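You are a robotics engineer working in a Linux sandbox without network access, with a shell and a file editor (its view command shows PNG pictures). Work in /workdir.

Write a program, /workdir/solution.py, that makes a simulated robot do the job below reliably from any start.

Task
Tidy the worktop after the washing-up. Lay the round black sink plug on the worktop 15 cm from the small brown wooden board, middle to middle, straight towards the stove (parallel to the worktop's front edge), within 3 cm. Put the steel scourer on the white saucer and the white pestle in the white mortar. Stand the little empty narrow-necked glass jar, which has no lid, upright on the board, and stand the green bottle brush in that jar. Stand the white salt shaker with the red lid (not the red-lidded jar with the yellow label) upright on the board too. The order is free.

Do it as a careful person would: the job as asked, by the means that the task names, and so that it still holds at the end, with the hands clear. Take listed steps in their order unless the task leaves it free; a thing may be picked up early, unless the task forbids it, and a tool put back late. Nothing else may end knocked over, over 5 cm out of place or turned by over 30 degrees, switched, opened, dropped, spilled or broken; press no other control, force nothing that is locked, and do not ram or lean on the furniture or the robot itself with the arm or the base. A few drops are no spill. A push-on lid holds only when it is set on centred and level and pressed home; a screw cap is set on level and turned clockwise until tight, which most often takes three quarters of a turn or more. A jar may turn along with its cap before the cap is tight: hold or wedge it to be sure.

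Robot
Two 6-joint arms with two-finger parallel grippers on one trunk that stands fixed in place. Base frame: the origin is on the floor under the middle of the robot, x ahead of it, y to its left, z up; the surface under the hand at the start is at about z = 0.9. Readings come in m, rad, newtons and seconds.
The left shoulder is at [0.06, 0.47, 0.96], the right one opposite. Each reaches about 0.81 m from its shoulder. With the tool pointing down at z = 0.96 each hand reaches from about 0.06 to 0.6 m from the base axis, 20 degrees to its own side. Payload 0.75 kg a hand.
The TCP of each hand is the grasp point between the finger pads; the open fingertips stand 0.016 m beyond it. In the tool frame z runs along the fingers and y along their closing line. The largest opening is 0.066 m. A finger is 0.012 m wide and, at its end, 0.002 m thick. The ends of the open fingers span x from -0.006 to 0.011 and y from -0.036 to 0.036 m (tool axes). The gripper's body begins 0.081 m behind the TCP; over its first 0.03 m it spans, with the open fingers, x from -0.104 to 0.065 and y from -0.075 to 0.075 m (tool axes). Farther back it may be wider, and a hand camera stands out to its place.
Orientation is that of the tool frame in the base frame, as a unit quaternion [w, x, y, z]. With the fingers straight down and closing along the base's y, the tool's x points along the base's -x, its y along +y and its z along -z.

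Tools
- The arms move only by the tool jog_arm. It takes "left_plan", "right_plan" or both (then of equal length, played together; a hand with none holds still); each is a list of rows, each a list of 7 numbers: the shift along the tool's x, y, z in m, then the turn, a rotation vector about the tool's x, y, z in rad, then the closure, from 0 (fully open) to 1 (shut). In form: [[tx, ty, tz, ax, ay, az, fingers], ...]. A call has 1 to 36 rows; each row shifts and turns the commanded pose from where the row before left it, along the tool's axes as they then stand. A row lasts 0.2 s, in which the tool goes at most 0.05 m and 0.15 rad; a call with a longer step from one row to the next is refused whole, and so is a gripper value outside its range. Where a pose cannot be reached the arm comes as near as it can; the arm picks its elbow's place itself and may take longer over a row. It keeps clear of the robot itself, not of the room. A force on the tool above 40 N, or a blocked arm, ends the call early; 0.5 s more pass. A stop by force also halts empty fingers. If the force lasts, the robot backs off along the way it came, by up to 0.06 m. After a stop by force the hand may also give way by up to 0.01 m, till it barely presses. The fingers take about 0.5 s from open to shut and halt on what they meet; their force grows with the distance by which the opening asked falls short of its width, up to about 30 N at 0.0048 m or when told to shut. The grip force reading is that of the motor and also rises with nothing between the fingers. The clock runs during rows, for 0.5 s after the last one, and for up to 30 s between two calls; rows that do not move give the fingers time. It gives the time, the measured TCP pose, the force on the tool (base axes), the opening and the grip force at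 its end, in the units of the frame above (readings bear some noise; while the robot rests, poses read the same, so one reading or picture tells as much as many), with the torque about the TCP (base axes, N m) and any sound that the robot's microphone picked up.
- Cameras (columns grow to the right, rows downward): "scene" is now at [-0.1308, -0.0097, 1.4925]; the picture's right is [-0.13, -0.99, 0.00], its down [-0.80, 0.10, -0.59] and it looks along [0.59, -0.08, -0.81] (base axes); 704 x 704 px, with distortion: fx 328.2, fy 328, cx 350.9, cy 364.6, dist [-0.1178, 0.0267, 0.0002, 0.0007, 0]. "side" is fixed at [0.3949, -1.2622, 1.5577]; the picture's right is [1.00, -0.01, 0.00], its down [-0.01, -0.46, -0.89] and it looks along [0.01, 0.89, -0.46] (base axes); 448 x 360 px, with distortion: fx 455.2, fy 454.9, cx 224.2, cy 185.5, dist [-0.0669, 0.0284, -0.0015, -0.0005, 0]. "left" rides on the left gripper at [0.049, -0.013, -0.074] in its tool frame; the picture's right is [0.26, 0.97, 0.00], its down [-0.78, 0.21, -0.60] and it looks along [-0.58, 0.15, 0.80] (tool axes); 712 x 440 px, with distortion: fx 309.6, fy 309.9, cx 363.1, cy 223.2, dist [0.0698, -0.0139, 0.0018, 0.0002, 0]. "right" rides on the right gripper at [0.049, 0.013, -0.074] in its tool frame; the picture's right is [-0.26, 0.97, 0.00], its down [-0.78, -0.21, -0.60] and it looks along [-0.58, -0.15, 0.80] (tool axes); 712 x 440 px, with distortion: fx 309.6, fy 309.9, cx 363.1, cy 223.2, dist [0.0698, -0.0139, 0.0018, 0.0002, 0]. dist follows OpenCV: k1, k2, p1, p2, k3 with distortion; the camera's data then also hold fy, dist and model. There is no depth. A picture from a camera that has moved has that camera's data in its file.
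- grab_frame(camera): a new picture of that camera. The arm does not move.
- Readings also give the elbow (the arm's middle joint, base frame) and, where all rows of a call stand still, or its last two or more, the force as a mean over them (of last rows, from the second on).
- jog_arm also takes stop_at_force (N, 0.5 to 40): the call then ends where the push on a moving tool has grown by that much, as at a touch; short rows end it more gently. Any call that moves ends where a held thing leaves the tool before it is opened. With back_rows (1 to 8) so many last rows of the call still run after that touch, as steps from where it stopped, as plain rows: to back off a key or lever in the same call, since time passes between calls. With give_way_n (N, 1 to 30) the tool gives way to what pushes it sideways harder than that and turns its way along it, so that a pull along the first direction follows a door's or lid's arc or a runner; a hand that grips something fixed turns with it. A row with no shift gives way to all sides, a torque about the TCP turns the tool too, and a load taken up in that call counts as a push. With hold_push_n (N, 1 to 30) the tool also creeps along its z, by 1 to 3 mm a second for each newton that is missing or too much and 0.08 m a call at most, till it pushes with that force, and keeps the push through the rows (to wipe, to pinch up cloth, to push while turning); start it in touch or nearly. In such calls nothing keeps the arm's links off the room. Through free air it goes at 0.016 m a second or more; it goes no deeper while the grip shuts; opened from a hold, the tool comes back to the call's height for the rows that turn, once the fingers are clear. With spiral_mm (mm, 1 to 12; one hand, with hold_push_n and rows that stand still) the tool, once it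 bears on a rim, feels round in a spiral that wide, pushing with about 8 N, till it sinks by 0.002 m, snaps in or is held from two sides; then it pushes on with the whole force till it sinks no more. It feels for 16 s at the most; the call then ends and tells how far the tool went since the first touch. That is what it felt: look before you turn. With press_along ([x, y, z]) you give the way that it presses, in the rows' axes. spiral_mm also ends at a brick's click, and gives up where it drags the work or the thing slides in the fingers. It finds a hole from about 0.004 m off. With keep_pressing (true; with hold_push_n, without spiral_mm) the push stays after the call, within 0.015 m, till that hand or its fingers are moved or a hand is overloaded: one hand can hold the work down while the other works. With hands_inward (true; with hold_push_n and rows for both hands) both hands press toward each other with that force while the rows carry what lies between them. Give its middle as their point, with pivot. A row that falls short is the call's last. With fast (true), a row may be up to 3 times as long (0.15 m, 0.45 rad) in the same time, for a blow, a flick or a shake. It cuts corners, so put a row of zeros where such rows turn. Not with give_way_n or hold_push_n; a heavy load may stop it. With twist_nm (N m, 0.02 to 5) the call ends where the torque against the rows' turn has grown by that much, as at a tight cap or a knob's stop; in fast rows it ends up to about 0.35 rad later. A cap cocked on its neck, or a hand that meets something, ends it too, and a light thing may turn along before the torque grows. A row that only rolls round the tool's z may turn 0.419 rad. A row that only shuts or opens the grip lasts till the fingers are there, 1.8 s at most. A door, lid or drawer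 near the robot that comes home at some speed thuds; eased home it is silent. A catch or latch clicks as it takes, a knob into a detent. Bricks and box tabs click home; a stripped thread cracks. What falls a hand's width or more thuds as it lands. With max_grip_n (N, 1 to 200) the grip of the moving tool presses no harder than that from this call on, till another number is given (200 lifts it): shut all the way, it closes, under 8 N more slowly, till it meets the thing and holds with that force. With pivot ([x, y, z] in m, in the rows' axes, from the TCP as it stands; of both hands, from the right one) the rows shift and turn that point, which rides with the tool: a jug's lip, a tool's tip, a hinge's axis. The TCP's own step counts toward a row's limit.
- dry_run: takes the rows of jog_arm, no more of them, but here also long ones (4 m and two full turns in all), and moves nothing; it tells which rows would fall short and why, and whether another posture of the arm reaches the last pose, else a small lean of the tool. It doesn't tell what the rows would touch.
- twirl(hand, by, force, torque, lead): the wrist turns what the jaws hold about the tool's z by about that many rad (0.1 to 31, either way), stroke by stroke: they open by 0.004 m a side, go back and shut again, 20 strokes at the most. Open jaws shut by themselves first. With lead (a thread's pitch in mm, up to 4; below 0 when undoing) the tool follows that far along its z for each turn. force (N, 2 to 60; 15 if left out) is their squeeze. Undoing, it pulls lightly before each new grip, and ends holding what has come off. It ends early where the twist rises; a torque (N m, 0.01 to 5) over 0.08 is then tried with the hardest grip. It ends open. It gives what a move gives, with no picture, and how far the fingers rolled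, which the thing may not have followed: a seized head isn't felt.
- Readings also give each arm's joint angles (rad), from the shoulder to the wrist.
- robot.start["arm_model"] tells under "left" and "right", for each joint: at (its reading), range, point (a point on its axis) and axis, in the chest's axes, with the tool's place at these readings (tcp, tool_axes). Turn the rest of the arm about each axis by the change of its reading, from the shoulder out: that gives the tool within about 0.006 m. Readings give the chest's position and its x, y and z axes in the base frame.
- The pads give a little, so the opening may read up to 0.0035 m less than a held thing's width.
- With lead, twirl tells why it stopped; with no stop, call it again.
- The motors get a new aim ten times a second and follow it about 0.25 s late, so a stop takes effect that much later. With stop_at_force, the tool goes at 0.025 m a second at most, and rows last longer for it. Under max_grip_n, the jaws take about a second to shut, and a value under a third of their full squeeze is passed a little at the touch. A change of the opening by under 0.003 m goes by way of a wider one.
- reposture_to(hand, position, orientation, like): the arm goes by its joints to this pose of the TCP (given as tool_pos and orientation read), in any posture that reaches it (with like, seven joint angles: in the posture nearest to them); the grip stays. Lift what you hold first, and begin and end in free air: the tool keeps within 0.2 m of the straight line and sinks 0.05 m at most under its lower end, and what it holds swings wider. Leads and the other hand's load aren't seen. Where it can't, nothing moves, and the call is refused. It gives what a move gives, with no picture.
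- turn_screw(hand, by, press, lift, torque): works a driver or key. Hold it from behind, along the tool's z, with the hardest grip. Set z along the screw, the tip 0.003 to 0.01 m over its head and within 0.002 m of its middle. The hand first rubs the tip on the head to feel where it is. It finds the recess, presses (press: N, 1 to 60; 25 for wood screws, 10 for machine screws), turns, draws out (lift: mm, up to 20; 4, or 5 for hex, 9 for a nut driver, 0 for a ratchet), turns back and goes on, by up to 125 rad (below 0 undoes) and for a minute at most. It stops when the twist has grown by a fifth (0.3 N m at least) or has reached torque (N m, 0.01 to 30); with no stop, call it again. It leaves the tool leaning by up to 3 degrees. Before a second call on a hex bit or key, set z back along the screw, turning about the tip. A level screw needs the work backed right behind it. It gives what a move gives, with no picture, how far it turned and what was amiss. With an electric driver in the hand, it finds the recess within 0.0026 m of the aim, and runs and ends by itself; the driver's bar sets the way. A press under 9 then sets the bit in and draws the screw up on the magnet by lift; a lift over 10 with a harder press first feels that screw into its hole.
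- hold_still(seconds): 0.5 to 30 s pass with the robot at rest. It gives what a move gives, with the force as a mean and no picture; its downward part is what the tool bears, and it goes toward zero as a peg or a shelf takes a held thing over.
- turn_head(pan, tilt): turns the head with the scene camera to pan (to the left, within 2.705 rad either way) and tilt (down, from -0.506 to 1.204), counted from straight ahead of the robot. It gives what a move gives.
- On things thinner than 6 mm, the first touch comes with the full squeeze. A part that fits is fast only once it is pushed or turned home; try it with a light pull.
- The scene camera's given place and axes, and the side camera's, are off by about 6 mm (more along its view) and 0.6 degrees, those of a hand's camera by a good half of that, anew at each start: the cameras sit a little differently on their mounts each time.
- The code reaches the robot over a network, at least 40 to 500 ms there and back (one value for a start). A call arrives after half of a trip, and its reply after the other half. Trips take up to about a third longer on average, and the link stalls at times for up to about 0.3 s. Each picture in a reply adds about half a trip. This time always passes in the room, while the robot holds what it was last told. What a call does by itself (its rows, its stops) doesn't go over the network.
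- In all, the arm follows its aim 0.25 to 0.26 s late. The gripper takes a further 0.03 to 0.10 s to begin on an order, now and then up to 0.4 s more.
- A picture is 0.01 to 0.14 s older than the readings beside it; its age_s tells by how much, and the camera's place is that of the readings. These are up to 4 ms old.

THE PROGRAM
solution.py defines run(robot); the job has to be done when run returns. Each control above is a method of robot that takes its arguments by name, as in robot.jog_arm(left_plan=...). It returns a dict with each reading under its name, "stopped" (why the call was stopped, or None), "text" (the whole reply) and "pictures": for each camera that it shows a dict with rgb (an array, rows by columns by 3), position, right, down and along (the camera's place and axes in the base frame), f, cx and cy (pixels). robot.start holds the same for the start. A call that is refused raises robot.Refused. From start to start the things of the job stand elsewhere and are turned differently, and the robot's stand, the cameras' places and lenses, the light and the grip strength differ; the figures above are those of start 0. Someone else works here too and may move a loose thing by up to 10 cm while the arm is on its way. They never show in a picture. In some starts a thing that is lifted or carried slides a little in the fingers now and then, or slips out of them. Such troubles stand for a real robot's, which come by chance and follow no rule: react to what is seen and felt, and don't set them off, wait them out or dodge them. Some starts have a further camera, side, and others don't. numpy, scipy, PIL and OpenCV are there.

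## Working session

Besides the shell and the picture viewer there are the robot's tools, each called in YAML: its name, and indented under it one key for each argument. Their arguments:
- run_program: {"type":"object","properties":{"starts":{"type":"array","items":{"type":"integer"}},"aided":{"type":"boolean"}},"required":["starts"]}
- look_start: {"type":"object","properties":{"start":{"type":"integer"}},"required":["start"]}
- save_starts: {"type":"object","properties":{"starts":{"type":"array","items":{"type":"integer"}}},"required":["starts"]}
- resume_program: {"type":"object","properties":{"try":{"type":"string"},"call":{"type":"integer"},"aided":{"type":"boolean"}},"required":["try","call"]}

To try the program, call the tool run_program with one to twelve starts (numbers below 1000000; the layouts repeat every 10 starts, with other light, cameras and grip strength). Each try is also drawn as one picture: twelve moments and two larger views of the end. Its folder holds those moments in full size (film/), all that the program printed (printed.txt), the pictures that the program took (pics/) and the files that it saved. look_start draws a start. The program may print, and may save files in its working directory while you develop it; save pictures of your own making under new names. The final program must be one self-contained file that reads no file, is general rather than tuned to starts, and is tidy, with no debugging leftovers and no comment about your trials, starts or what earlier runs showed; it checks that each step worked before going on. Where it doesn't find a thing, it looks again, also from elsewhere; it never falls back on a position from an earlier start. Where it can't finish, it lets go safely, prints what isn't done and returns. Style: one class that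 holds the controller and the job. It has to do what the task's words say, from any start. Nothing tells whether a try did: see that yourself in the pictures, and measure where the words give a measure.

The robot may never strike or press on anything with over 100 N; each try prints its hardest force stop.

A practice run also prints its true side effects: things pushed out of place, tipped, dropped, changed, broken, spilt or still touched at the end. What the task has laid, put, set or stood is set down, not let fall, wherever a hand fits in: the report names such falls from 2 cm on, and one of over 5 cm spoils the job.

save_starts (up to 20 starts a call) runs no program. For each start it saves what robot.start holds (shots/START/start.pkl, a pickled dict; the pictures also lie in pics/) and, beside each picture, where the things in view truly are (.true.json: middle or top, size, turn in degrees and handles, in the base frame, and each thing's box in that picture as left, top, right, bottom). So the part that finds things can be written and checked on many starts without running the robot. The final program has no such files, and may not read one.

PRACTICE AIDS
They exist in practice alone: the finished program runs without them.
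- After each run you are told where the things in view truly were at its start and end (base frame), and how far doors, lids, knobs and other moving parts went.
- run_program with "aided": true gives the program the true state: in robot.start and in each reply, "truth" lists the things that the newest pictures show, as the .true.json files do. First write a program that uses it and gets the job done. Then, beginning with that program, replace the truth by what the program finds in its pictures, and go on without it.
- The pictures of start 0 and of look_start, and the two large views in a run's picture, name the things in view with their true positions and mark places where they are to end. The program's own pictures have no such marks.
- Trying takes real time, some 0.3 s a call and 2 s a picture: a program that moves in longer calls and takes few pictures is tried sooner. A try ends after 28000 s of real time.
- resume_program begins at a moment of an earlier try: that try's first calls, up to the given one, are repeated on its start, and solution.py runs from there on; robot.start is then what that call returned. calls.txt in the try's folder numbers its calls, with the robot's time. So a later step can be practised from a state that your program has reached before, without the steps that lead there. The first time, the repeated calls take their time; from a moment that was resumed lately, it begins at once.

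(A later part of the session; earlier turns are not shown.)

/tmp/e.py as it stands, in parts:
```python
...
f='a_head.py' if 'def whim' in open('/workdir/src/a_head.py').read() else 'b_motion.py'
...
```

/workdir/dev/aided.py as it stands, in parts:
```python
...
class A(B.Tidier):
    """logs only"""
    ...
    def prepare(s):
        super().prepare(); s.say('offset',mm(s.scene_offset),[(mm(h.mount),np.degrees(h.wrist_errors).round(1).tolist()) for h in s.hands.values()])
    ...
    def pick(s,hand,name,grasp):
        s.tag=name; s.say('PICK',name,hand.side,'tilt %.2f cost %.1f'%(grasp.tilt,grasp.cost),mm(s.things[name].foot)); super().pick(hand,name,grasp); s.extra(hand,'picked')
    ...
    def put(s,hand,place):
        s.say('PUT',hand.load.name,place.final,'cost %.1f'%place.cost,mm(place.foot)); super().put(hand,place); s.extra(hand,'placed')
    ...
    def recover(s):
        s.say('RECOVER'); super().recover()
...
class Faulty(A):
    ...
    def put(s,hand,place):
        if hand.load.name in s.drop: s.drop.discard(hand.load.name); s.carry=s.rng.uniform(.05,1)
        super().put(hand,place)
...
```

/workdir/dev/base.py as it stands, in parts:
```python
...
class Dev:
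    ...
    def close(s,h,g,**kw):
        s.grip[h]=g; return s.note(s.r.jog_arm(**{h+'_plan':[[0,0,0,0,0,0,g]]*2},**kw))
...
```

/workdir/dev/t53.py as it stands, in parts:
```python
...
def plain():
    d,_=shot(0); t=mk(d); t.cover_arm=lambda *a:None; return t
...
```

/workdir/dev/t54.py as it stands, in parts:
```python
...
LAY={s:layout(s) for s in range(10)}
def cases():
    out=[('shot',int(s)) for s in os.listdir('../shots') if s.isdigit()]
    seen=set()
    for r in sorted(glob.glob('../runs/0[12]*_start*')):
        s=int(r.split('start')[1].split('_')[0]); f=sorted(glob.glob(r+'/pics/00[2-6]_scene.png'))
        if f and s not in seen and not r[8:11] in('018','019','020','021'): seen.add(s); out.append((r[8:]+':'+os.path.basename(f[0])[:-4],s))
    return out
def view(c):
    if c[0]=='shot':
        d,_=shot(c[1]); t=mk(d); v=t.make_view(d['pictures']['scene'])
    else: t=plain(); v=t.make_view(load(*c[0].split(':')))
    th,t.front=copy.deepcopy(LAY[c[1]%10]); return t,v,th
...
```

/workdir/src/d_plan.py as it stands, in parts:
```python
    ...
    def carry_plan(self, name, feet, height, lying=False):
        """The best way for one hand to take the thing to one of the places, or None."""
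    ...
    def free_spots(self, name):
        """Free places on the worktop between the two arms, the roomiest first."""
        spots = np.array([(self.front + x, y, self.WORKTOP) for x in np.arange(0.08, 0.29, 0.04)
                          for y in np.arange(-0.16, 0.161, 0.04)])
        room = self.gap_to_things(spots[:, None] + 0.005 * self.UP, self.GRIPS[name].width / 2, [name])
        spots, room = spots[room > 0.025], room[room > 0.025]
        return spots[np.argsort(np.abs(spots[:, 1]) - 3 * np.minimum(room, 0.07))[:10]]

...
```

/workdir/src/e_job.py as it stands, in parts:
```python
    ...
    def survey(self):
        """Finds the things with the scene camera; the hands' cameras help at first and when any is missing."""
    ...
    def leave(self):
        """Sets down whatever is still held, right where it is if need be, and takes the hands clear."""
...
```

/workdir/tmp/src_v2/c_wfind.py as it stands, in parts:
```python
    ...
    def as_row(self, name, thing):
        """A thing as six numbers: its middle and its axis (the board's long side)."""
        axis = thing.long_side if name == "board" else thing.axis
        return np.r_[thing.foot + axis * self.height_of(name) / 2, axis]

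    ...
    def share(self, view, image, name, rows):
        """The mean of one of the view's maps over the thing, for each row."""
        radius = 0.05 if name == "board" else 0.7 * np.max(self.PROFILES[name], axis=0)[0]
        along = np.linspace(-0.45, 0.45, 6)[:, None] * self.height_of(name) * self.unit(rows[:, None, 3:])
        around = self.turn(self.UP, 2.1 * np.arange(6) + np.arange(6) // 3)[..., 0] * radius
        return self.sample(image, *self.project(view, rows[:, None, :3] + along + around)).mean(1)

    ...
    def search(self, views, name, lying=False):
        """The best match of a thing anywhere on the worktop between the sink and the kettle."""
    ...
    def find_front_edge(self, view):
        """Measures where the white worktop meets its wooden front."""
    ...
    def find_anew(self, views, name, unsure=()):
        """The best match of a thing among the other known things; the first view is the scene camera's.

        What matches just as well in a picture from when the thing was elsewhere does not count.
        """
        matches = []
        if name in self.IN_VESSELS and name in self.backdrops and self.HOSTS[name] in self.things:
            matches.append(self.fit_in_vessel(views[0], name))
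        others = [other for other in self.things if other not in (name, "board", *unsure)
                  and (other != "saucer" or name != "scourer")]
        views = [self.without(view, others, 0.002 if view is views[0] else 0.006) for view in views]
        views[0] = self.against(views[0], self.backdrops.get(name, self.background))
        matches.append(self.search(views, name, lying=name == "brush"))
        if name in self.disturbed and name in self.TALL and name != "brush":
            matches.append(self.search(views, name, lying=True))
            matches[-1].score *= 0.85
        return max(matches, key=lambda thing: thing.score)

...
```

```bash
cd /workdir && cat src/e_job.py; cat dev/build.py; cat dev/t53.py dev/t54.py
```

```text
    # ------------------------------------------------------------------ looking round

    def watch(self, hand, point, distance, best=0.5, skip=()):
        """Brings the hand's camera to where it sees the point beyond the fingertips, from farther if it has to."""
        tilt, swing, farther = map(np.ravel, np.meshgrid(np.arange(0.2, 1.31, 0.1), np.arange(-0.6, 0.61, 0.2),
                                                         (0, 0.06, 0.12)))
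        axes = self.axes(self.bearing(hand, point) + swing, tilt)
        sight = (distance + farther)[:, None] * (axes @ (-0.33, 0, 0.944))
        position = point - sight - axes @ (0.049, 0, -0.074)
        cost = self.strain(*self.assess(hand, position[:, None], axes[:, None], self.FULL_OPENING))
        in_the_way = self.gap_to_things(point - np.linspace(0.2, 1, 9)[:, None] * sight[:, None], 0.035, skip)
        cost += np.abs(tilt - best) + np.abs(swing) + 25 * farther + 30 * np.maximum(-in_the_way, 0)
        cost += self.whim(len(cost), self.failures[self.busy_with])
        if not np.isfinite(cost.min()):
            raise self.Setback(f"the {hand.side} hand has no view of the place")
        if hand.closure:
            self.set_fingers(hand, self.FULL_OPENING)
        self.travel(hand, position[cost.argmin()], axes[cost.argmin()])

    @contextmanager
    def keeping_high(self):
        """Makes the hands stay above things that may not have been found so far."""
        self.headroom = 0.13
        try:
            yield
        finally:
            self.headroom = 0.0

    def scene_view(self):
        for hand in self.hands.values():
            if not hand.load:
                self.park(hand)
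        return self.look("scene")

    def calibrate(self, hand):
        """Measures the hand's camera and wrist; gives how far from its known place the hand sees the board."""
        ratings = [self.fingertip_rating(hand, self.look(hand.side))]
        self.watch(hand, self.things["board"].foot + self.BOARD[2] * self.UP, 0.36)
        picture = self.grab(hand.side)
        self.measure_mount(hand, ratings + [self.fingertip_rating(hand, self.make_view(picture, hand))])
        offset = self.measure_wrist(hand, self.make_view(picture, hand))
        self.park(hand)
        return offset

    def prepare(self):
        """Makes the three cameras agree on the board."""
        self.call("turn_head", pan=0.05 + 0.15 * (0, 1, -1)[self.failures["view"] % 3], tilt=0.8)
        view = self.scene_view()
        self.find_front_edge(view)
        self.things.clear()
        self.take_stock([view])
        if "board" not in self.things:
            raise self.Setback("the board is not to be seen")
        board = self.things["board"]
        with self.keeping_high():
            offsets = [self.calibrate(hand) for hand in self.hands.values()]
        if np.linalg.norm(self.refit([self.look("scene")], "board", board, 0.02).foot - board.foot) > 0.006:
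            raise self.Setback("the board has been moved")
        offset = np.mean(offsets, axis=0) * (1, 1, 0)
        self.scene_offset += offset
        self.front += offset[0]
        for thing in self.things.values():
            thing.foot = thing.foot + offset
        self.prepared = True

    def look_out(self, hand, point):
        """A list with the hand's view of the place from above, if it can get one."""
        views = []
        with self.keeping_high():
            try:
                self.watch(hand, point, 0.38)
                views.append(self.look(hand.side))
            except self.Setback as setback:
                print(f"Setback: {setback}.")
        self.park(hand)
        return views

    def survey(self):
        """Finds the things with the scene camera; the hands' cameras help at first and when any is missing."""
        self.scene = self.scene_view()
        views = [self.scene]
        self.take_stock(views)
        if any(hand.load for hand in self.hands.values()):
            return
        if self.missing():
            self.background = None
        middle = self.things["board"].foot[1] + 0.1 if "board" in self.things else 0.0
        for spots in ((("left", 0.34, middle), ("right", 0.27, middle)),
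                      (("left", 0.2, middle + 0.22), ("right", 0.15, middle - 0.3)),
                      (("left", 0.4, middle + 0.15), ("right", 0.38, middle - 0.12))):
            if self.background:
                break
            for side, depth, y in spots:
                views += self.look_out(self.hands[side], np.array([self.front + depth, y, self.WORKTOP + 0.05]))
            for name in self.FAINT:
                if name not in self.backdrops:
                    self.things.pop(name, None)
            self.take_stock(views)
            if not self.missing():
                self.background = self.without(views[0], self.ORDER + self.BASES)

    def missing(self):
        return [name for name in self.ORDER + self.BASES if name not in self.things]

    # ------------------------------------------------------------------ taking and setting down

    def holds(self, hand):
        return self.width(hand) > 0.45 * self.GRIPS[hand.load.name].width

    def held(self, hand):
        position, axes = self.pose(hand)
        return Record(foot=position + axes @ hand.load.foot, axis=axes @ hand.load.axis)

    def take_as_load(self, hand, name, thing):
        position, axes = self.pose(hand)
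        hand.load = Record(name=name, foot=axes.T @ (thing.foot - position), axis=axes.T @ thing.axis)

    def is_felt_for(self, name):
        """Whether the fingertips feel for the worktop beside the thing, as its height is hard to see."""
        return name in ("scourer", "brush")

    def doubt(self, name):
        """Has the next survey look for the thing anew, and think less of its present place."""
        self.doubts.append((name, self.things[name].foot))
        self.things[name].score = np.inf

    def examine(self, hand, name, reach):
        """Measures the place of a thing with the hand's camera. The first look also sets the hand right.

        A weak match, or one out of reach, may be another thing or a part of one that has been moved;
        it is believed only when a new survey has found nothing better.
        """
        known, first = self.things[name], reach > 0.02
        trust, felt = self.trust(name, known), self.is_felt_for(name)
        found = self.refit([self.look(hand.side)], name, known, 0.03 if trust == 1 else reach,
                           depth=0.0 if felt else 0.007, turning=0.05 * (known.axis[2] < 0.7))
        close = np.linalg.norm(found.foot - known.foot) < reach
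        least = max(0.75 * self.SOUGHT[name][0], first * trust * self.GRIPS[name].sure)
        if found.score < least or (trust == 1 and not close):
            self.doubt(name)
            raise self.Setback(f"the {name} is not where it was")
        if first and close and not felt:
            offset = np.clip(hand.offset + 0.8 * (found.foot - known.foot), -0.016, 0.016)
            found.foot = found.foot - (offset - hand.offset)
            hand.offset = offset
        self.things[name] = found

    def pick(self, hand, name, grasp):
        grip, axes = self.GRIPS[name], grasp.axes
        self.set_fingers(hand, grip.opening)
        self.travel(hand, grasp.position - self.STANDOFF * axes[:, 2], axes)
        hand.way_out = Record(position=self.pose(hand)[0], opening=grip.opening)
        stages = {"plug": (0.05, 0.008, 0.0), "scourer": (0.05, 0.012, 0.012), "brush": (0.05, 0.012, 0.012)}
        for reach, distance in zip((0.026, 0.014, 0.013), stages.get(name, (0.05, 0.0, 0.0))):
            self.examine(hand, name, reach)
            position = self.things[name].foot - axes @ grasp.load.foot - distance * axes[:, 2]
            if np.linalg.norm(self.pose(hand)[0] - position) > 0.0025:
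                self.go(hand, position, axes, tolerance=0.0015 + 0.03 * distance)
        if self.is_felt_for(name):
            self.touch_down(hand, axes[:, 2], 0.0, 0.03)
        self.disturbed.add(name)
        self.set_fingers(hand, grip.width + 0.004, rows=3)
        self.set_fingers(hand, 0)
        if not 0.45 * grip.width < self.width(hand) < grip.width + 0.011:
            raise self.Setback(f"the fingers missed the {name}")
        self.backdrops[name] = self.without(self.scene, [name], 0.012)
        self.take_as_load(hand, name, self.things.pop(name))
        if self.is_felt_for(name):
            hand.load.foot = grasp.load.foot
        self.go(hand, self.lifted(hand, self.pose(hand)[0], axes), axes, speed=0.008, tolerance=0.006, tries=2)
        hand.way_out = None

    def check_place(self, hand):
        """Makes sure that the thing which the load goes on, in or beside has not been moved."""
        name = self.HOSTS.get(hand.load.name, "board")
        view, known = self.look("scene"), self.things[name]
        there = self.recheck(view, name)
        if there and there.score > 0.75 * known.score:
            found = there
        else:
            found = self.find_anew([view], name)
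            if found.score < max(self.SOUGHT[name][0], 1.3 * there.score if there else 0.0):
                return
        if 0.012 < np.linalg.norm(found.foot - known.foot) < 0.15:
            self.things[name] = found
            raise self.Setback(f"the {name} has been moved")

    def sight_brush(self, hand, helper, reach):
        """Measures where the held brush is beside the jar's mouth, with two cameras."""
        jar, scene, close = self.things["jar"], self.look("scene"), self.look(helper.side)
        scene.free[:] = 1
        seen = self.refit([close], "jar", jar, 0.022, turning=0.04)
        if seen.score < 0.7 * self.SOUGHT["jar"][0]:
            raise self.Setback("the jar is not where it was")
        close.position += jar.foot - seen.foot + self.height_of("jar") * (jar.axis - seen.axis)
        brush = self.refit([scene, close], "brush", self.held(hand), reach, 0.4 * reach, 0.12)
        if brush.score < 0.7 * self.SOUGHT["brush"][0]:
            raise self.Setback("the brush is not to be seen over the jar")
        self.take_as_load(hand, "brush", brush)

    def thread_brush(self, hand):
        """Leads the brush's handle through the jar's neck while the other hand watches."""
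        helper = next(other for other in self.hands.values() if other is not hand)
        mouth = self.things["jar"].foot + self.height_of("jar") * self.UP
        self.watch(helper, mouth, 0.22, best=0.8, skip=["jar"])
        reach = 0.04
        for height in (0.022, 0.008):
            for attempt in range(7):
                self.sight_brush(hand, helper, reach)
                reach = 0.015
                brush, axes = self.held(hand), self.pose(hand)[1]
                miss = mouth + height * self.UP - brush.foot
                if np.linalg.norm(miss[:2]) < 0.0025 and abs(miss[2]) < 0.006 and brush.axis[2] > 0.997:
                    break
                if attempt == 6:
                    raise self.Setback("the brush does not come to rest over the jar")
                if brush.axis[2] <= 0.997:
                    axes = self.turn(np.cross(brush.axis, self.UP), 1.0) @ axes
                self.go(hand, mouth + height * self.UP - axes @ hand.load.foot, axes, speed=0.006)
        self.shift(hand, miss * (1, 1, 0))
        if self.touch_down(hand, -self.UP, 0.0, 0.02 - miss[2]):
            raise self.Setback("the brush has met the jar's rim")
        for depth in (0.035, 0.06):
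            self.go(hand, mouth - depth * (axes @ hand.load.axis) - axes @ hand.load.foot, axes, speed=0.005,
                    tolerance=0.003, tries=2)

    def put(self, hand, place):
        name = hand.load.name
        position = place.foot - place.axes @ hand.load.foot
        self.travel(hand, position + place.height * self.UP, place.axes)
        self.go(hand, position + place.height * self.UP, place.axes, tolerance=0.003, tries=2)
        if not self.holds(hand):
            raise self.Setback(f"the {name} has slipped out of the fingers")
        if place.final:
            self.check_place(hand)
        hand.way_out = Record(position=self.pose(hand)[0], opening=self.release_opening(name))
        if name == "brush" and place.final:
            self.thread_brush(hand)
        else:
            self.go(hand, position + 0.018 * self.UP, place.axes, speed=0.008, tries=1)
        self.touch_down(hand, -self.UP, self.held(hand).foot[2] - place.foot[2] - 0.011, 0.05)
        self.things[name] = Record(foot=place.foot, axis=place.axis, score=0.0)
        self.let_go(hand)

    def let_go(self, hand):
        """Opens the fingers slowly and draws them back."""
        name, hand.load = hand.load.name, None
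        self.set_fingers(hand, self.GRIPS[name].width + 0.003, rows=3)
        self.set_fingers(hand, self.release_opening(name), rows=3)
        hand.way_out = None
        self.shift(hand, -self.RETREAT * self.pose(hand)[1][:, 2])

    # ------------------------------------------------------------------ the job

    def advance(self):
        """Moves one thing on; gives False when there is nothing more that can be done."""
        for hand in self.hands.values():
            if hand.load:
                self.busy_with = hand.load.name
                self.put(hand, self.place_for_load(hand))
                return True
        names = [name for name in self.ORDER if self.failures[name] < self.MOST_FAILURES and not self.is_home(name)
                 and name in self.things and self.HOSTS.get(name, "board") in self.things]
        plan = self.next_plan([name for name in names if name != "brush"])
        if plan is None and "brush" in names and self.is_home("jar"):
            plan = self.plan_for("brush")
        if plan is None:
            for name in names:
                self.doubt(name)
            self.failures.update(names * 2)
            self.background = None
            return bool(names)
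        self.busy_with = plan.name
        self.pick(plan.hand, plan.name, plan.grasp)
        self.put(plan.hand, plan.place)
        return True

    def place_for_load(self, hand):
        """Where a held thing goes: home if that can be done, or else on a free spot."""
        name, pose = hand.load.name, self.pose(hand)
        if self.HOSTS.get(name, "board") in self.things and self.failures[name] < self.MOST_FAILURES:
            place = self.placing(hand, pose, hand.load, *self.targets(name))
            if place:
                place.final = True
                return place
        spots = self.free_spots(name)
        place = self.placing(hand, pose, hand.load, spots, 0.03, lying=name == "brush")
        if place is None and name in self.TALL:
            place = self.placing(hand, pose, hand.load, spots, 0.03, lying=True)
        if place is None:
            raise self.Setback(f"there is no place for the {name}")
        return place

    def recover(self):
        """Takes the hands out of close quarters after a setback."""
        for hand in self.hands.values():
            if hand.load and not self.holds(hand):
                hand.load = None
            way_out, hand.way_out = hand.way_out, None
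            if way_out:
                if not hand.load:
                    self.set_fingers(hand, way_out.opening, rows=3)
                self.go(hand, way_out.position, self.pose(hand)[1], tries=1)

    def leave(self):
        """Sets down whatever is still held, right where it is if need be, and takes the hands clear."""
        for hand in self.hands.values():
            if hand.load:
                self.failures[hand.load.name] = self.MOST_FAILURES
                with suppress(self.Setback):
                    self.put(hand, self.place_for_load(hand))
            if hand.load:
                with suppress(self.Setback):
                    self.touch_down(hand, -self.UP, 0.0, 0.3)
                with suppress(self.Setback):
                    self.let_go(hand)
            with suppress(self.Setback):
                self.park(hand)

    def work(self):
        """Looks round and moves one thing at a time until all is tidy or nothing helps."""
        for _ in range(self.MOST_ROUNDS):
            try:
                self.busy_with = "view"
                if not self.prepared:
                    self.prepare()
                self.survey()
                if not self.advance():
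                    break
            except self.Setback as setback:
                print(f"Setback: {setback}.")
                self.failures[self.busy_with] += 1
                with suppress(self.Setback):
                    self.recover()
        self.leave()
        undone = [name for name in self.ORDER if not self.is_home(name)]
        print("Not done: " + ", ".join(undone) + "." if undone else "The worktop is tidy.")


def run(robot):
    Tidier(robot).work()
import glob,sys,types
def text(): return ''.join(open(f).read() for f in sorted(glob.glob('/workdir/src/*.py')))
def load():
    m=types.ModuleType('built'); exec(compile(text(),'built.py','exec'),m.__dict__); return m
if __name__=='__main__': open(sys.argv[1],'w').write(text())
from ev import *
import json
np.set_printoptions(precision=2,suppress=True,linewidth=170)
def load(run,f):
    c=json.load(open(f'/workdir/runs/{run}/pics/{f}.json')); c['rgb']=cv2.imread(f'/workdir/runs/{run}/pics/{f}.png')[...,::-1].copy(); return c
def plain():
    d,_=shot(0); t=mk(d); t.cover_arm=lambda *a:None; return t
if __name__=='__main__':
    t=plain(); v=t.make_view(load('024_start603','005_scene')); t.find_front_edge(v); print(t.front,v.white)
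    sm=cv2.GaussianBlur(v.rgb.astype(np.float32),(0,0),.8)+6; L=np.log(sm/v.white)
    for r in range(346,406,6):
        print(r,*[' | rg %.2f rb %.2f l %.2f br %.1f'%(L[r,c,0]-L[r,c,1],L[r,c,0]-L[r,c,2],L[r,c].mean(),v.maps['brown'][r,c]) for c in (290,310,332)])
    b=t.search([v],'board'); print(b)
    rg=L[...,0]-L[...,1]
    im=np.vstack([np.dstack([np.clip(x,0,1)*255]*3).astype(np.uint8)[230:470] for x in (v.maps['brown'],rg/.1)]); cv2.imwrite('../tmp/s.png',im)
# true-place scores in the scene picture over many lightings
from ev import *
from t53 import load,plain
import os,re
def layout(s):
    T={}
    for j in range(s%10,40,10): T.update(shot(j)[1])
    return from_truth(T)
LAY={s:layout(s) for s in range(10)}
def cases():
    out=[('shot',int(s)) for s in os.listdir('../shots') if s.isdigit()]
    seen=set()
    for r in sorted(glob.glob('../runs/0[12]*_start*')):
        s=int(r.split('start')[1].split('_')[0]); f=sorted(glob.glob(r+'/pics/00[2-6]_scene.png'))
        if f and s not in seen and not r[8:11] in('018','019','020','021'): seen.add(s); out.append((r[8:]+':'+os.path.basename(f[0])[:-4],s))
    return out
def view(c):
    if c[0]=='shot':
        d,_=shot(c[1]); t=mk(d); v=t.make_view(d['pictures']['scene'])
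    else: t=plain(); v=t.make_view(load(*c[0].split(':')))
    th,t.front=copy.deepcopy(LAY[c[1]%10]); return t,v,th
N=['board','plug','shaker','saucer','mortar','brush','scourer','jar','pestle']
if __name__=='__main__':
    R={}
    for c in cases()[int(sys.argv[1])::2]:
        t,v,th=view(c); r={}
        for n in N:
            if t.share(v,v.free,n,t.as_row(n,th[n])[None])[0]<.99: continue
            f=t.refit([v],n,th[n],.025,turning=.03*(n in('board','brush'))); foot=np.float32(f.foot)[None]
            if n=='board': ax=np.float32(f.long_side)[None]; fr=np.float32(np.stack([ax,np.cross(UP,ax),0*ax+UP],1))
            else: fr=t.own_axes(v,foot,np.float32(f.axis)[None])[0]
            r[n]=(f.score,float(t.colour_match(v,n,foot,fr)[0]),f)
        R[c]=r
    pickle.dump(R,open('../tmp/sc%s.pkl'%sys.argv[1],'wb'))
```

```bash
cd /workdir/dev && nproc && cat ev.py | head -60 && cat > t60.py <<'E'
# full first stock-taking in the scene picture over many lightings
from t54 import *
import time
out=[]
for c in cases()[int(sys.argv[1])::2]:
    t,v,th=view(c); t0=time.time()
    if t.share(v,v.free,'board',t.as_row('board',th['board'])[None])[0]<.9: continue
    try: t.find_front_edge(v)
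    except t.Setback as e: print(c,'edge',e,flush=True); continue
    b=t.search([v],'board'); d=np.linalg.norm(b.foot-th['board'].foot)
    print(c,'%.2f %.3f ang %.2f front %.3f  %.1fs'%(b.score,d,np.arccos(min(1,abs(b.long_side@th['board'].long_side))),t.front-LAY[c[1]%10][1],time.time()-t0),'BAD' if d>.03 or b.score<.55 else '',flush=True)
E
(OMP_NUM_THREADS=1 timeout 560 python3 t60.py 0 > ../tmp/a.txt 2>&1 &  OMP_NUM_THREADS=1 timeout 560 python3 t60.py 1 > ../tmp/b.txt 2>&1; wait); cat ../tmp/a.txt ../tmp/b.txt | wc -l; grep -h -E 'BAD|edge|Error' ../tmp/a.txt ../tmp/b.txt; head -5 ../tmp/a.txt
```

```text
2
import sys,time,glob,copy; sys.path.insert(0,'/workdir/dev')
from geo import *; from data import shot; from truth import *; import build; from sheet import sheet
B=build.load()
def mk(d): return B.Tidier(Record(start=d))
_L={}
def log(run):
    if run not in _L: _L.clear(); _L[run]=pickle.load(open(f'/workdir/runs/{run}/log.pkl','rb'))
    return _L[run]
def pic(e): c=dict(e[1]); c['rgb']=cv2.imdecode(c['png'],1); return c
def at(run,i):
    "controller in the state of log entry i, its view, truth"
    L=log(run); e=L[i]; t=mk(L[0][1]); st=copy.deepcopy(e[4])
    for k,h in st.pop('hands').items(): vars(t.hands[k]).update(vars(h))
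    vars(t).update(st); t.reading=e[2]; c=pic(e)
    return t,t.make_view(c,t.hands.get(c['camera'])),e[3]
def err(n,thing,T):
    t=T[NAMES[n]]; return np.round((thing.foot+thing.axis*t['size'][2]/2-t['centre'])*1000).astype(int).tolist()
def outline(t,v,name,thing,im,col=(0,255,0),k=1,off=(0,0)):
    foot=np.float32(thing.foot)[None]
    if name=='board':
        ax=np.float32(thing.long_side)[None]; fr=np.float32(np.stack([ax,np.cross(UP,ax),0*ax+UP],1)); P,S,W=t.board_outline(np.einsum("nij,nj->ni", fr, v.position - foot))
    else:
        fr,d,h=t.own_axes(v,foot,np.float32(thing.axis)[None]); P,S,W=t.round_outline(name,d,h)
    P=(foot[:,None]+P@fr)[0]; u,w=t.project(v,P)
    for a,b,c in zip(u,w,W[0]):
        if c>0.25 and abs(a)<5000 and abs(b)<5000: cv2.circle(im,(int(((a-off[0]+.5)*k-.5)*16),int(((b-off[1]+.5)*k-.5)*16)),14,col,-1,cv2.LINE_AA,4)
def show(t,v,things={},k=None,box=None,mask=False):
    if box is None: box=(170,230,610,470) if v.rgb.shape[0]==704 else (0,0,712,440)
    k=k or 712/(box[2]-box[0]); im=v.rgb.copy()
    if mask: im[v.free==0]//=2
    im=cv2.resize(im[box[1]:box[3],box[0]:box[2]],None,fx=k,fy=k,interpolation=cv2.INTER_CUBIC)
    for n,th in (things.items() if isinstance(things,dict) else things): outline(t,v,n,th,im,k=k,off=box[:2])
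    return im
if __name__=='__main__':
    ims=[];lab=[]
    for a in sys.argv[3:]:
        run,idx=a.split(':')
        for i in map(int,idx.split(',')):
            t,v,T=at(run,i); L=log(run); ims.append(show(t,v,L[min(i+1,len(L)-1)][4]['things'] if sys.argv[2]=='o' else {})); lab.append(f'{run} {i} {L[i][0]}')
    sheet(ims,lab,'/workdir/tmp/s.png',int(sys.argv[1]))
209
('shot', 753) 0.91 0.002 ang 0.00 front 0.009  0.3s 
('shot', 633) 0.93 0.006 ang 0.01 front 0.011  0.3s 
('shot', 717) 0.97 0.009 ang 0.00 front 0.017  0.4s 
('shot', 635) 0.92 0.014 ang 0.01 front -0.002  0.3s 
('shot', 747) 1.04 0.005 ang 0.01 front 0.009  0.4s 
```

```bash
cd /workdir && python3 - <<'E'
p='src/c_wfind.py'; s=open(p).read()
old='''        What matches just as well in a picture from when the thing was elsewhere does not count.
        """
'''
new='''        What matches just as well in a picture from when the thing was elsewhere does not count.
        A thing that has been handled, or that many views do not show standing, may have fallen over.
        """
'''
assert old in s; s=s.replace(old,new)
old='''        if name in self.disturbed and name in self.TALL and name != "brush":
'''
new='''        fallen = name in self.disturbed or (len(views) > 3 and matches[-1].score < self.SOUGHT[name][0])
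        if fallen and name in self.TALL and name != "brush":
'''
assert old in s; s=s.replace(old,new)
open(p,'w').write(s)
E
cat dev/scramble.py; cat dev/stub.py
```

```text
# practice only: the robot first sets the loose things down elsewhere, then a fresh program does the job
from aided import *
RNG={'plug':(-125,-10,30,140),'scourer':(0,130,30,175),'pestle':(20,215,-80,195),'jar':(90,265,-165,130),'shaker':(140,290,-40,110)}
class Proxy:
    def __init__(s,r,start): s._r=r; s.start=start
    def __getattr__(s,k): return getattr(s._r,k)
def scramble(robot,seed):
    s=A(robot); rng=np.random.default_rng(seed); s.prepare(); s.survey()
    W=np.array([s.front+.15,s.things['kettle'].foot[1]+.465,.9]); todo=list(rng.permutation(list(RNG)))
    for n in todo+todo:
        if n in s.disturbed or n not in s.things: continue
        a=RNG[n]; r=np.max(s.PROFILES[n],axis=0)[0]
        for _ in range(400):
            f=W+[rng.uniform(*a[:2])/1000,rng.uniform(*a[2:])/1000,0]
            if np.linalg.norm(f-s.things[n].foot)<.05 or s.gap_to_things((f+.005*UP)[None,None],r,[n])[0]<.02: continue
            p=s.carry_plan(n,[f],.03)
            if p and p.cost<3:
                try: s.pick(p.hand,n,p.grasp); s.put(p.hand,p.place)
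                except s.Setback as e: print('scramble',e); s.recover()
                s.survey(); break
    s.leave(); s.f.close(); os.rename('dev.txt','dev0.txt'); return s
def run(robot):
    seed=int(os.getcwd().split('start')[-1].split('_')[0]); s=scramble(robot,seed)
    a=A(Proxy(robot,s.reading)); init=a.Setback.__init__
    for k,h in a.hands.items(): h.aim=s.hands[k].aim
    a.T=dict(s.T); print('SCRAMBLED',' '.join('%s%s'%(n[:3],str(np.round(np.array(s.T[NAMES[n]]['centre'][:2])*100).astype(int).tolist()).replace(' ','')) for n in RNG))
    def loud(e,m): a.say('SETBACK',m); init(e,m)
    a.Setback.__init__=loud
    try: a.work()
    except Exception: a.say(traceback.format_exc()); print('CRASH')
    finally: a.say('END cpu %.0f'%time.process_time()); pickle.dump(a.log,open('log.pkl','wb'))
import sys; sys.path.insert(0,'/workdir/dev')
from aided import run
```

```bash
cd /workdir && cat > dev/laydown.py <<'E'
# practice only: the robot first lays one tall thing down, then a fresh program does the job
from scramble import *
import scramble as S
def lay(robot,seed):
    s=A(robot); s.prepare(); s.survey(); n=('pestle','jar','shaker')[seed//10%3]
    for spot in s.free_spots(n):
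        p=s.carry_plan(n,[spot],.03,True)
        if p:
            try: s.pick(p.hand,n,p.grasp); s.put(p.hand,p.place)
            except s.Setback as e: print('lay',e); s.recover()
            break
    else: print('no way to lay',n)
    s.leave(); s.survey(); s.f.close(); os.rename('dev.txt','dev0.txt'); return s
S.scramble=lay
E
cat dev/aided.py | head -80; printf "import sys; sys.path.insert(0,'/workdir/dev')\nfrom laydown import run\n" > tmp/stub_lay.py
cd dev && cat > t61.py <<'E'
from ev import *
from t54 import LAY
from t53 import plain
for s in range(10):
    t=plain(); t.things,t.front=copy.deepcopy(LAY[s])
    print(s,{n:sum(bool(t.carry_plan(n,[p],.03,True)) for p in t.free_spots(n)) for n in ('pestle','jar','shaker')})
E
python3 t61.py
```

```text
import sys,pickle,time,traceback,copy,os; sys.path.insert(0,'/workdir/dev')
from geo import *; from truth import *; import build
B=build.load()
mm=lambda v:np.round(np.asarray(v)*1000,1).tolist()
class A(B.Tidier):
    """logs only"""
    def __init__(s,robot):
        s.log=[]; s.T={}; s.f=open('dev.txt','w'); s.tag='start'; s.n=0; s.note(robot.start); super().__init__(robot)
        s.log.append(('start',{k:v for k,v in robot.start.items() if k!='pictures'},None,dict(s.T),None))
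    def say(s,*a): print('%d t=%.0f'%(s.n,s.reading['t']),*a,file=s.f,flush=True)
    def note(s,r):
        for t in r.get('truth') or []: s.T[t['name']]=t
    def call(s,c,**k):
        r=super().call(c,**k); s.n+=1; s.note(r)
        if r.get('stopped'): s.say('STOP',c,r['stopped'])
        snd=[l for l in r['text'].split('\n') if 'sound' in l.lower() or 'thud' in l.lower()]
        if snd: s.say('SOUND',snd)
        return r
    def state(s): return copy.deepcopy({k:v for k,v in vars(s).items() if k in('things','front','along_edge','scene_offset','hands','doubts','disturbed','failures','background_','prepared')})
    def grab(s,cam):
        c=super().grab(cam); d={k:v for k,v in c.items() if k!='rgb'}; d['png']=cv2.imencode('.png',c['rgb'])[1]; d['camera']=cam; d['call']=s.n
        tag=[f.name for f in traceback.extract_stack() if f.name in('prepare','calibrate','survey','examine','check_place','sight_brush','verify','inspect_load','extra')][-1]
        s.log.append((tag+' '+s.tag,d,{k:v for k,v in s.reading.items() if k not in('text','pictures','truth')},dict(s.T),s.state())); return c
    def err(s,n,thing):
        t=s.T.get(NAMES.get(n))
        if not t: return ''
        return np.round((thing.foot+thing.axis*t['size'][2]/2-t['centre'])*1000).astype(int).tolist()
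    def stock(s): return ' '.join('%s%s:%.2f%s'%(n[:3],'*'*bool(n in s.ORDER and s.is_home(n)),getattr(t,'score',0),str(s.err(n,t)[:2]).replace(' ','')) for n,t in s.things.items())+' MISSING %s'%[n for n in s.SOUGHT if n not in s.things]
    def take_stock(s,v):
        super().take_stock(v); s.say('#%d stock'%(len(s.log)-1),len(v),s.stock())
    def prepare(s):
        super().prepare(); s.say('offset',mm(s.scene_offset),[(mm(h.mount),np.degrees(h.wrist_errors).round(1).tolist()) for h in s.hands.values()])
    def examine(s,hand,name,reach):
        try: super().examine(hand,name,reach)
        finally:
            th=s.things[name]; p,R=s.pose(hand); g=th.foot+s.GRIPS[name].height*th.axis
            s.say('#%d  examine'%(len(s.log)-1),name,'%.2f'%getattr(th,'score',0),'err',s.err(name,th),'in tool',mm(R.T@(g-p)))
    def pick(s,hand,name,grasp):
        s.tag=name; s.say('PICK',name,hand.side,'tilt %.2f cost %.1f'%(grasp.tilt,grasp.cost),mm(s.things[name].foot)); super().pick(hand,name,grasp); s.extra(hand,'picked')
    def extra(s,hand,w):
        s.grab(hand.side); t=s.T.get(NAMES[s.tag],{}); s.say('#%d  '%(len(s.log)-1),w,'width',s.width(hand),'truth',t.get('centre'),t.get('tilt'),'err',s.err(s.tag,s.held(hand)) if hand.load else '')
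    def put(s,hand,place):
        s.say('PUT',hand.load.name,place.final,'cost %.1f'%place.cost,mm(place.foot)); super().put(hand,place); s.extra(hand,'placed')
    def let_go(s,hand):
        s.extra(hand,'touch'); super().let_go(hand)
    def touch_down(s,hand,d,*most):
        P=[s.pose(hand)[0]@d]; F=[s.reading[hand.side+'_force']@d]; old=s.shift
        def sh(*a,**k): old(*a,**k); P.append(s.pose(hand)[0]@d); F.append(s.reading[hand.side+'_force']@d)
        s.shift=sh
        try: return super().touch_down(hand,d,*most)
        finally: del s.shift; s.say('   steps',mm(np.diff(P)),'F',np.round(F).astype(int).tolist())
    def sight_brush(s,hand,helper,*r):
        super().sight_brush(hand,helper,*r); b=s.held(hand); j=s.things['jar']; t=s.T.get('bottle brush')
        s.say('#%d  sight'%(len(s.log)-1),'tip-mouth',mm(b.foot-j.foot-[0,0,.092]),'axis',b.axis.round(3),'mid-jar',mm(b.foot+.095*b.axis-j.foot),*(('true',mm(np.array(t['centre'])-s.T['bottle brush jar']['centre']+[0,0,.046]),t['tilt']) if t else ()))
    def recover(s):
        s.say('RECOVER'); super().recover()
def run(robot):
    a=A(robot); init=a.Setback.__init__
    def loud(e,m): a.say('SETBACK',m); init(e,m)
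    a.Setback.__init__=loud
    try: a.work()
    except Exception: a.say(traceback.format_exc()); print('CRASH')
    finally: a.say('END cpu %.0f'%time.process_time()); pickle.dump(a.log,open('log.pkl','wb'))

class Faulty(A):
    """practice only: drops loads and falsifies remembered places, to exercise the recovery"""
    def __init__(s,robot,seed):
        s.rng=np.random.default_rng(seed); r=s.rng; kind=seed//1000
        s.drop=set(r.choice(s.ORDER,3,replace=False)) if kind%2 else set()
        s.move=set(r.choice(s.ORDER,4,replace=False)) if not kind%2 else set()
        s.movehost=set(r.choice(s.ORDER,3,replace=False)) if not kind%2 else set()
        if kind==3: s.drop={'jar','shaker','brush'}
        s.carry=None; super().__init__(robot); s.say('FAULTS',s.drop,s.move,s.movehost)
    def falsify(s,n):
        th=s.things[n]
        for _ in range(300):
            a=s.rng.uniform(0,6.28); m=s.rng.uniform(.03,.1)*np.array([np.cos(a),np.sin(a),0]); f=th.foot+m
            r=.075 if n=='board' else np.max(s.PROFILES[n],axis=0)[0]
            P=f+(np.linspace(0,.19,8)[:,None]*th.axis if n=='brush' else 0*m[None])+.005*UP
            if s.gap_to_things(P[None],r,[n]+['board']*(n=='jar'))[0]>.005 and s.front+r<P[:,0].min() and P[:,0].max()<s.front+.44-r:
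0 {'pestle': 1, 'jar': 1, 'shaker': 1}
1 {'pestle': 1, 'jar': 0, 'shaker': 1}
2 {'pestle': 1, 'jar': 0, 'shaker': 0}
3 {'pestle': 0, 'jar': 0, 'shaker': 0}
4 {'pestle': 0, 'jar': 0, 'shaker': 0}
5 {'pestle': 0, 'jar': 0, 'shaker': 0}
6 {'pestle': 1, 'jar': 0, 'shaker': 1}
7 {'pestle': 0, 'jar': 0, 'shaker': 0}
8 {'pestle': 0, 'jar': 3, 'shaker': 4}
9 {'pestle': 0, 'jar': 0, 'shaker': 0}
```

```bash
cd /workdir && cp tmp/stub_lay.py solution.py && cat solution.py
```

```text
import sys; sys.path.insert(0,'/workdir/dev')
from laydown import run
```

run_program:
  starts: [811,828,830]
  aided: true

```text
start 811: the program ran to its end; ended at 523 s after 318 calls; force stops 0; side effects: none; picture: runs/029_start811/film.png
truly, at the start (base frame, m): sink plug middle [0.308, 0.097, 0.912], turned -31.0 degrees; worktop beside the sink top [0.39, 0.03, 0.9], turned -90.0 degrees; steel scourer middle [0.425, 0.099, 0.915], turned 157.0 degrees; saucer middle [0.346, 0.289, 0.91], turned -43.0 degrees; pestle middle [0.532, 0.221, 0.962], turned 48.0 degrees; mortar middle [0.554, 0.373, 0.933], turned -146.0 degrees; bottle brush jar middle [0.636, 0.105, 0.946], turned 83.0 degrees; small wooden board middle [0.399, -0.079, 0.906], turned -90.0 degrees; bottle brush middle [0.339, -0.34, 0.907], turned 0.0 degrees; soap bottle top [0.636, 0.105, 0.905], turned 83.0 degrees; salt shaker middle [0.541, 0.1, 0.956], turned -80.0 degrees; kettle lid middle [0.475, -0.439, 1.143], turned to -0.0 degrees (shut 0.0, open 82.0); electric kettle middle [0.457, -0.462, 1.036], turned -128.0 degrees; kettle switch middle [0.408, -0.524, 0.938], turned to -0.0 degrees (shut 0.0, open 14.0); big saucepan lid middle [0.398, -0.624, 0.926], turned 91.0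 degrees; kettle base middle [0.478, -0.435, 0.911], turned -128.0 degrees
truly, at the end (base frame, m): sink plug middle [0.407, -0.23, 0.912], turned -63.0 degrees; worktop beside the sink top [0.39, 0.03, 0.9], turned -90.0 degrees; steel scourer middle [0.342, 0.293, 0.92], turned 171.0 degrees; saucer middle [0.347, 0.296, 0.91], turned -42.0 degrees; pestle middle [0.553, 0.375, 0.974], turned 65.0 degrees; mortar middle [0.554, 0.373, 0.933], turned -146.0 degrees; bottle brush jar middle [0.345, -0.09, 0.958], turned 52.0 degrees; small wooden board middle [0.399, -0.079, 0.906], turned -90.0 degrees; bottle brush middle [0.343, -0.095, 1.012], turned 130.0 degrees; soap bottle top [0.345, -0.09, 0.917], turned 52.0 degrees; salt shaker middle [0.439, -0.088, 0.968], turned -98.0 degrees; kettle lid middle [0.475, -0.439, 1.143], turned to -0.0 degrees (shut 0.0, open 82.0); electric kettle middle [0.457, -0.462, 1.036], turned -128.0 degrees; kettle switch middle [0.408, -0.524, 0.938], turned to -0.0 degrees (shut 0.0, open 14.0); big saucepan lid middle [0.398, -0.624, 0.926], turned 91.0 degrees; kettle base middle [0.478, -0.435, 0.911], turned -128.0 degrees
truly, parts that move: kettle lid turns from 0 (shut) to 82 (open) degrees: -0 at the start, -0 to -0 on the way, -0 at the end; kettle switch turns from 0 (shut) to 14 (open) degrees: -0 at the start, -0 to -0 on the way, -0 at the end; toaster cancel button slides from 0 (shut) to 4 (open) mm: -0 at the start, -0 to -0 on the way, -0 at the end
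no way to lay pestle
SCRAMBLED plu[31,10] sco[42,10] pes[53,22] jar[64,10] sha[54,10]
The worktop is tidy.

start 828: the program ran to its end; ended at 469 s after 344 calls; force stops 0; side effects: none; picture: runs/029_start828/film.png
truly, at the start (base frame, m): sink plug middle [0.329, 0.078, 0.912], turned 178.0 degrees; worktop beside the sink top [0.39, 0.03, 0.9], turned -90.0 degrees; steel scourer middle [0.512, 0.144, 0.915], turned -97.0 degrees; saucer middle [0.359, 0.291, 0.91], turned -23.0 degrees; pestle middle [0.432, 0.024, 0.962], turned 174.0 degrees; mortar middle [0.648, 0.34, 0.933], turned -101.0 degrees; bottle brush jar middle [0.534, -0.042, 0.946], turned 135.0 degrees; small wooden board middle [0.406, -0.098, 0.906], turned -90.0 degrees; bottle brush middle [0.339, -0.34, 0.907], turned 0.0 degrees; soap bottle top [0.534, -0.042, 0.905], turned 135.0 degrees; salt shaker middle [0.652, 0.122, 0.956], turned 43.0 degrees; salt shaker lid middle [0.652, 0.122, 1.004], turned 43.0 degrees; kettle lid middle [0.475, -0.439, 1.143], turned to -0.0 degrees (shut 0.0, open 82.0)
truly, at the end (base frame, m): sink plug middle [0.407, -0.245, 0.912], turned 149.0 degrees; worktop beside the sink top [0.39, 0.03, 0.9], turned -90.0 degrees; steel scourer middle [0.353, 0.294, 0.92], turned -82.0 degrees; saucer middle [0.355, 0.293, 0.91], turned -21.0 degrees; pestle middle [0.648, 0.333, 0.974], turned -149.0 degrees; mortar middle [0.648, 0.34, 0.933], turned -101.0 degrees; bottle brush jar middle [0.382, -0.099, 0.958], turned -159.0 degrees; small wooden board middle [0.406, -0.098, 0.906], turned -90.0 degrees; bottle brush middle [0.381, -0.096, 1.012], turned 131.0 degrees; soap bottle top [0.382, -0.099, 0.917],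 turned -159.0 degrees; salt shaker middle [0.453, -0.095, 0.968], turned 17.0 degrees; kettle lid middle [0.475, -0.439, 1.143], turned to -0.0 degrees (shut 0.0, open 82.0); electric kettle middle [0.457, -0.462, 1.036], turned -128.0 degrees; kettle switch middle [0.408, -0.524, 0.938], turned to -0.0 degrees (shut 0.0, open 14.0); big saucepan lid middle [0.398, -0.624, 0.926], turned 91.0 degrees; kettle base middle [0.478, -0.435, 0.911], turned -128.0 degrees
truly, parts that move: kettle lid turns from 0 (shut) to 82 (open) degrees: -0 at the start, -0 to -0 on the way, -0 at the end; kettle switch turns from 0 (shut) to 14 (open) degrees: -0 at the start, -0 to -0 on the way, -0 at the end
SCRAMBLED plu[33,8] sco[51,14] pes[43,2] jar[41,16] sha[65,12]
The worktop is tidy.

start 830: the program ran to its end; ended at 566 s after 369 calls; force stops 0; side effects: none; picture: runs/029_start830/film.png
truly, at the start (base frame, m): sink plug middle [0.306, 0.024, 0.912], turned -10.0 degrees; worktop beside the sink top [0.39, -0.07, 0.9], turned -90.0 degrees; steel scourer middle [0.462, -0.029, 0.915], turned 158.0 degrees; saucer middle [0.361, 0.176, 0.91], turned -157.0 degrees; pestle middle [0.594, -0.138, 0.962], turned -110.0 degrees; mortar middle [0.567, 0.239, 0.933], turned 128.0 degrees; bottle brush jar middle [0.645, -0.201, 0.946], turned -115.0 degrees; small wooden board middle [0.398, -0.204, 0.906], turned -90.0 degrees; bottle brush middle [0.339, -0.44, 0.907], turned 0.0 degrees; soap bottle top [0.645, -0.201, 0.905], turned -115.0 degrees; salt shaker middle [0.595, -0.079, 0.956], turned -88.0 degrees; kettle lid middle [0.475, -0.539, 1.143], turned to -0.0 degrees (shut 0.0, open 82.0); salt shaker lid middle [0.595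, -0.079, 1.004], turned -88.0 degrees; electric kettle middle [0.457, -0.562, 1.036], turned -128.0 degrees; pint glass middle [0.505, 0.575, 0.804], turned -90.0 degrees; kettle base middle [0.478, -0.535, 0.911], turned -128.0 degrees
truly, at the end (base frame, m): sink plug middle [0.403, -0.364, 0.912], turned -60.0 degrees; worktop beside the sink top [0.39, -0.07, 0.9], turned -90.0 degrees; steel scourer middle [0.347, 0.182, 0.92], turned 160.0 degrees; saucer middle [0.362, 0.178, 0.91], turned -157.0 degrees; pestle middle [0.553, 0.243, 0.954], turned -92.0 degrees; mortar middle [0.567, 0.239, 0.933], turned 128.0 degrees; bottle brush jar middle [0.351, -0.205, 0.958], turned -100.0 degrees; small wooden board middle [0.399, -0.203, 0.906], turned -90.0 degrees; bottle brush middle [0.324, 0.01, 0.907], turned 172.0 degrees; soap bottle top [0.351, -0.205, 0.917], turned -100.0 degrees; salt shaker middle [0.442, -0.206, 0.968], turned -91.0 degrees; kettle lid middle [0.475, -0.539, 1.143], turned to -0.0 degrees (shut 0.0, open 82.0); electric kettle middle [0.457, -0.562, 1.036], turned -128.0 degrees; kettle switch middle [0.408, -0.624, 0.938], turned to -0.0 degrees (shut 0.0, open 14.0); salt shaker lid middle [0.442, -0.206, 1.016], turned -91.0 degrees; kettle base middle [0.478, -0.535, 0.911], turned -128.0 degrees
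truly, parts that move: kettle lid turns from 0 (shut) to 82 (open) degrees: -0 at the start, -0 to -0 on the way, -0 at the end; kettle switch turns from 0 (shut) to 14 (open) degrees: -0 at the start, -0 to -0 on the way, -0 at the end
lay the shaker is not where it was
SCRAMBLED plu[31,2] sco[46,-3] pes[59,-14] jar[64,-20] sha[60,-8]
Setback: reposture_to was refused: it found no way there; nothing moved.
Setback: reposture_to was refused: it found no way there; nothing moved.
Setback: reposture_to was refused: it found no way there; nothing moved.
Setback: reposture_to was refused: it found no way there; nothing moved.
Setback: reposture_to was refused: it found no way there; nothing moved.
Setback: reposture_to was refused: it found no way there; nothing moved.
Setback: reposture_to was refused: it found no way there; nothing moved.
Not done: brush.
```

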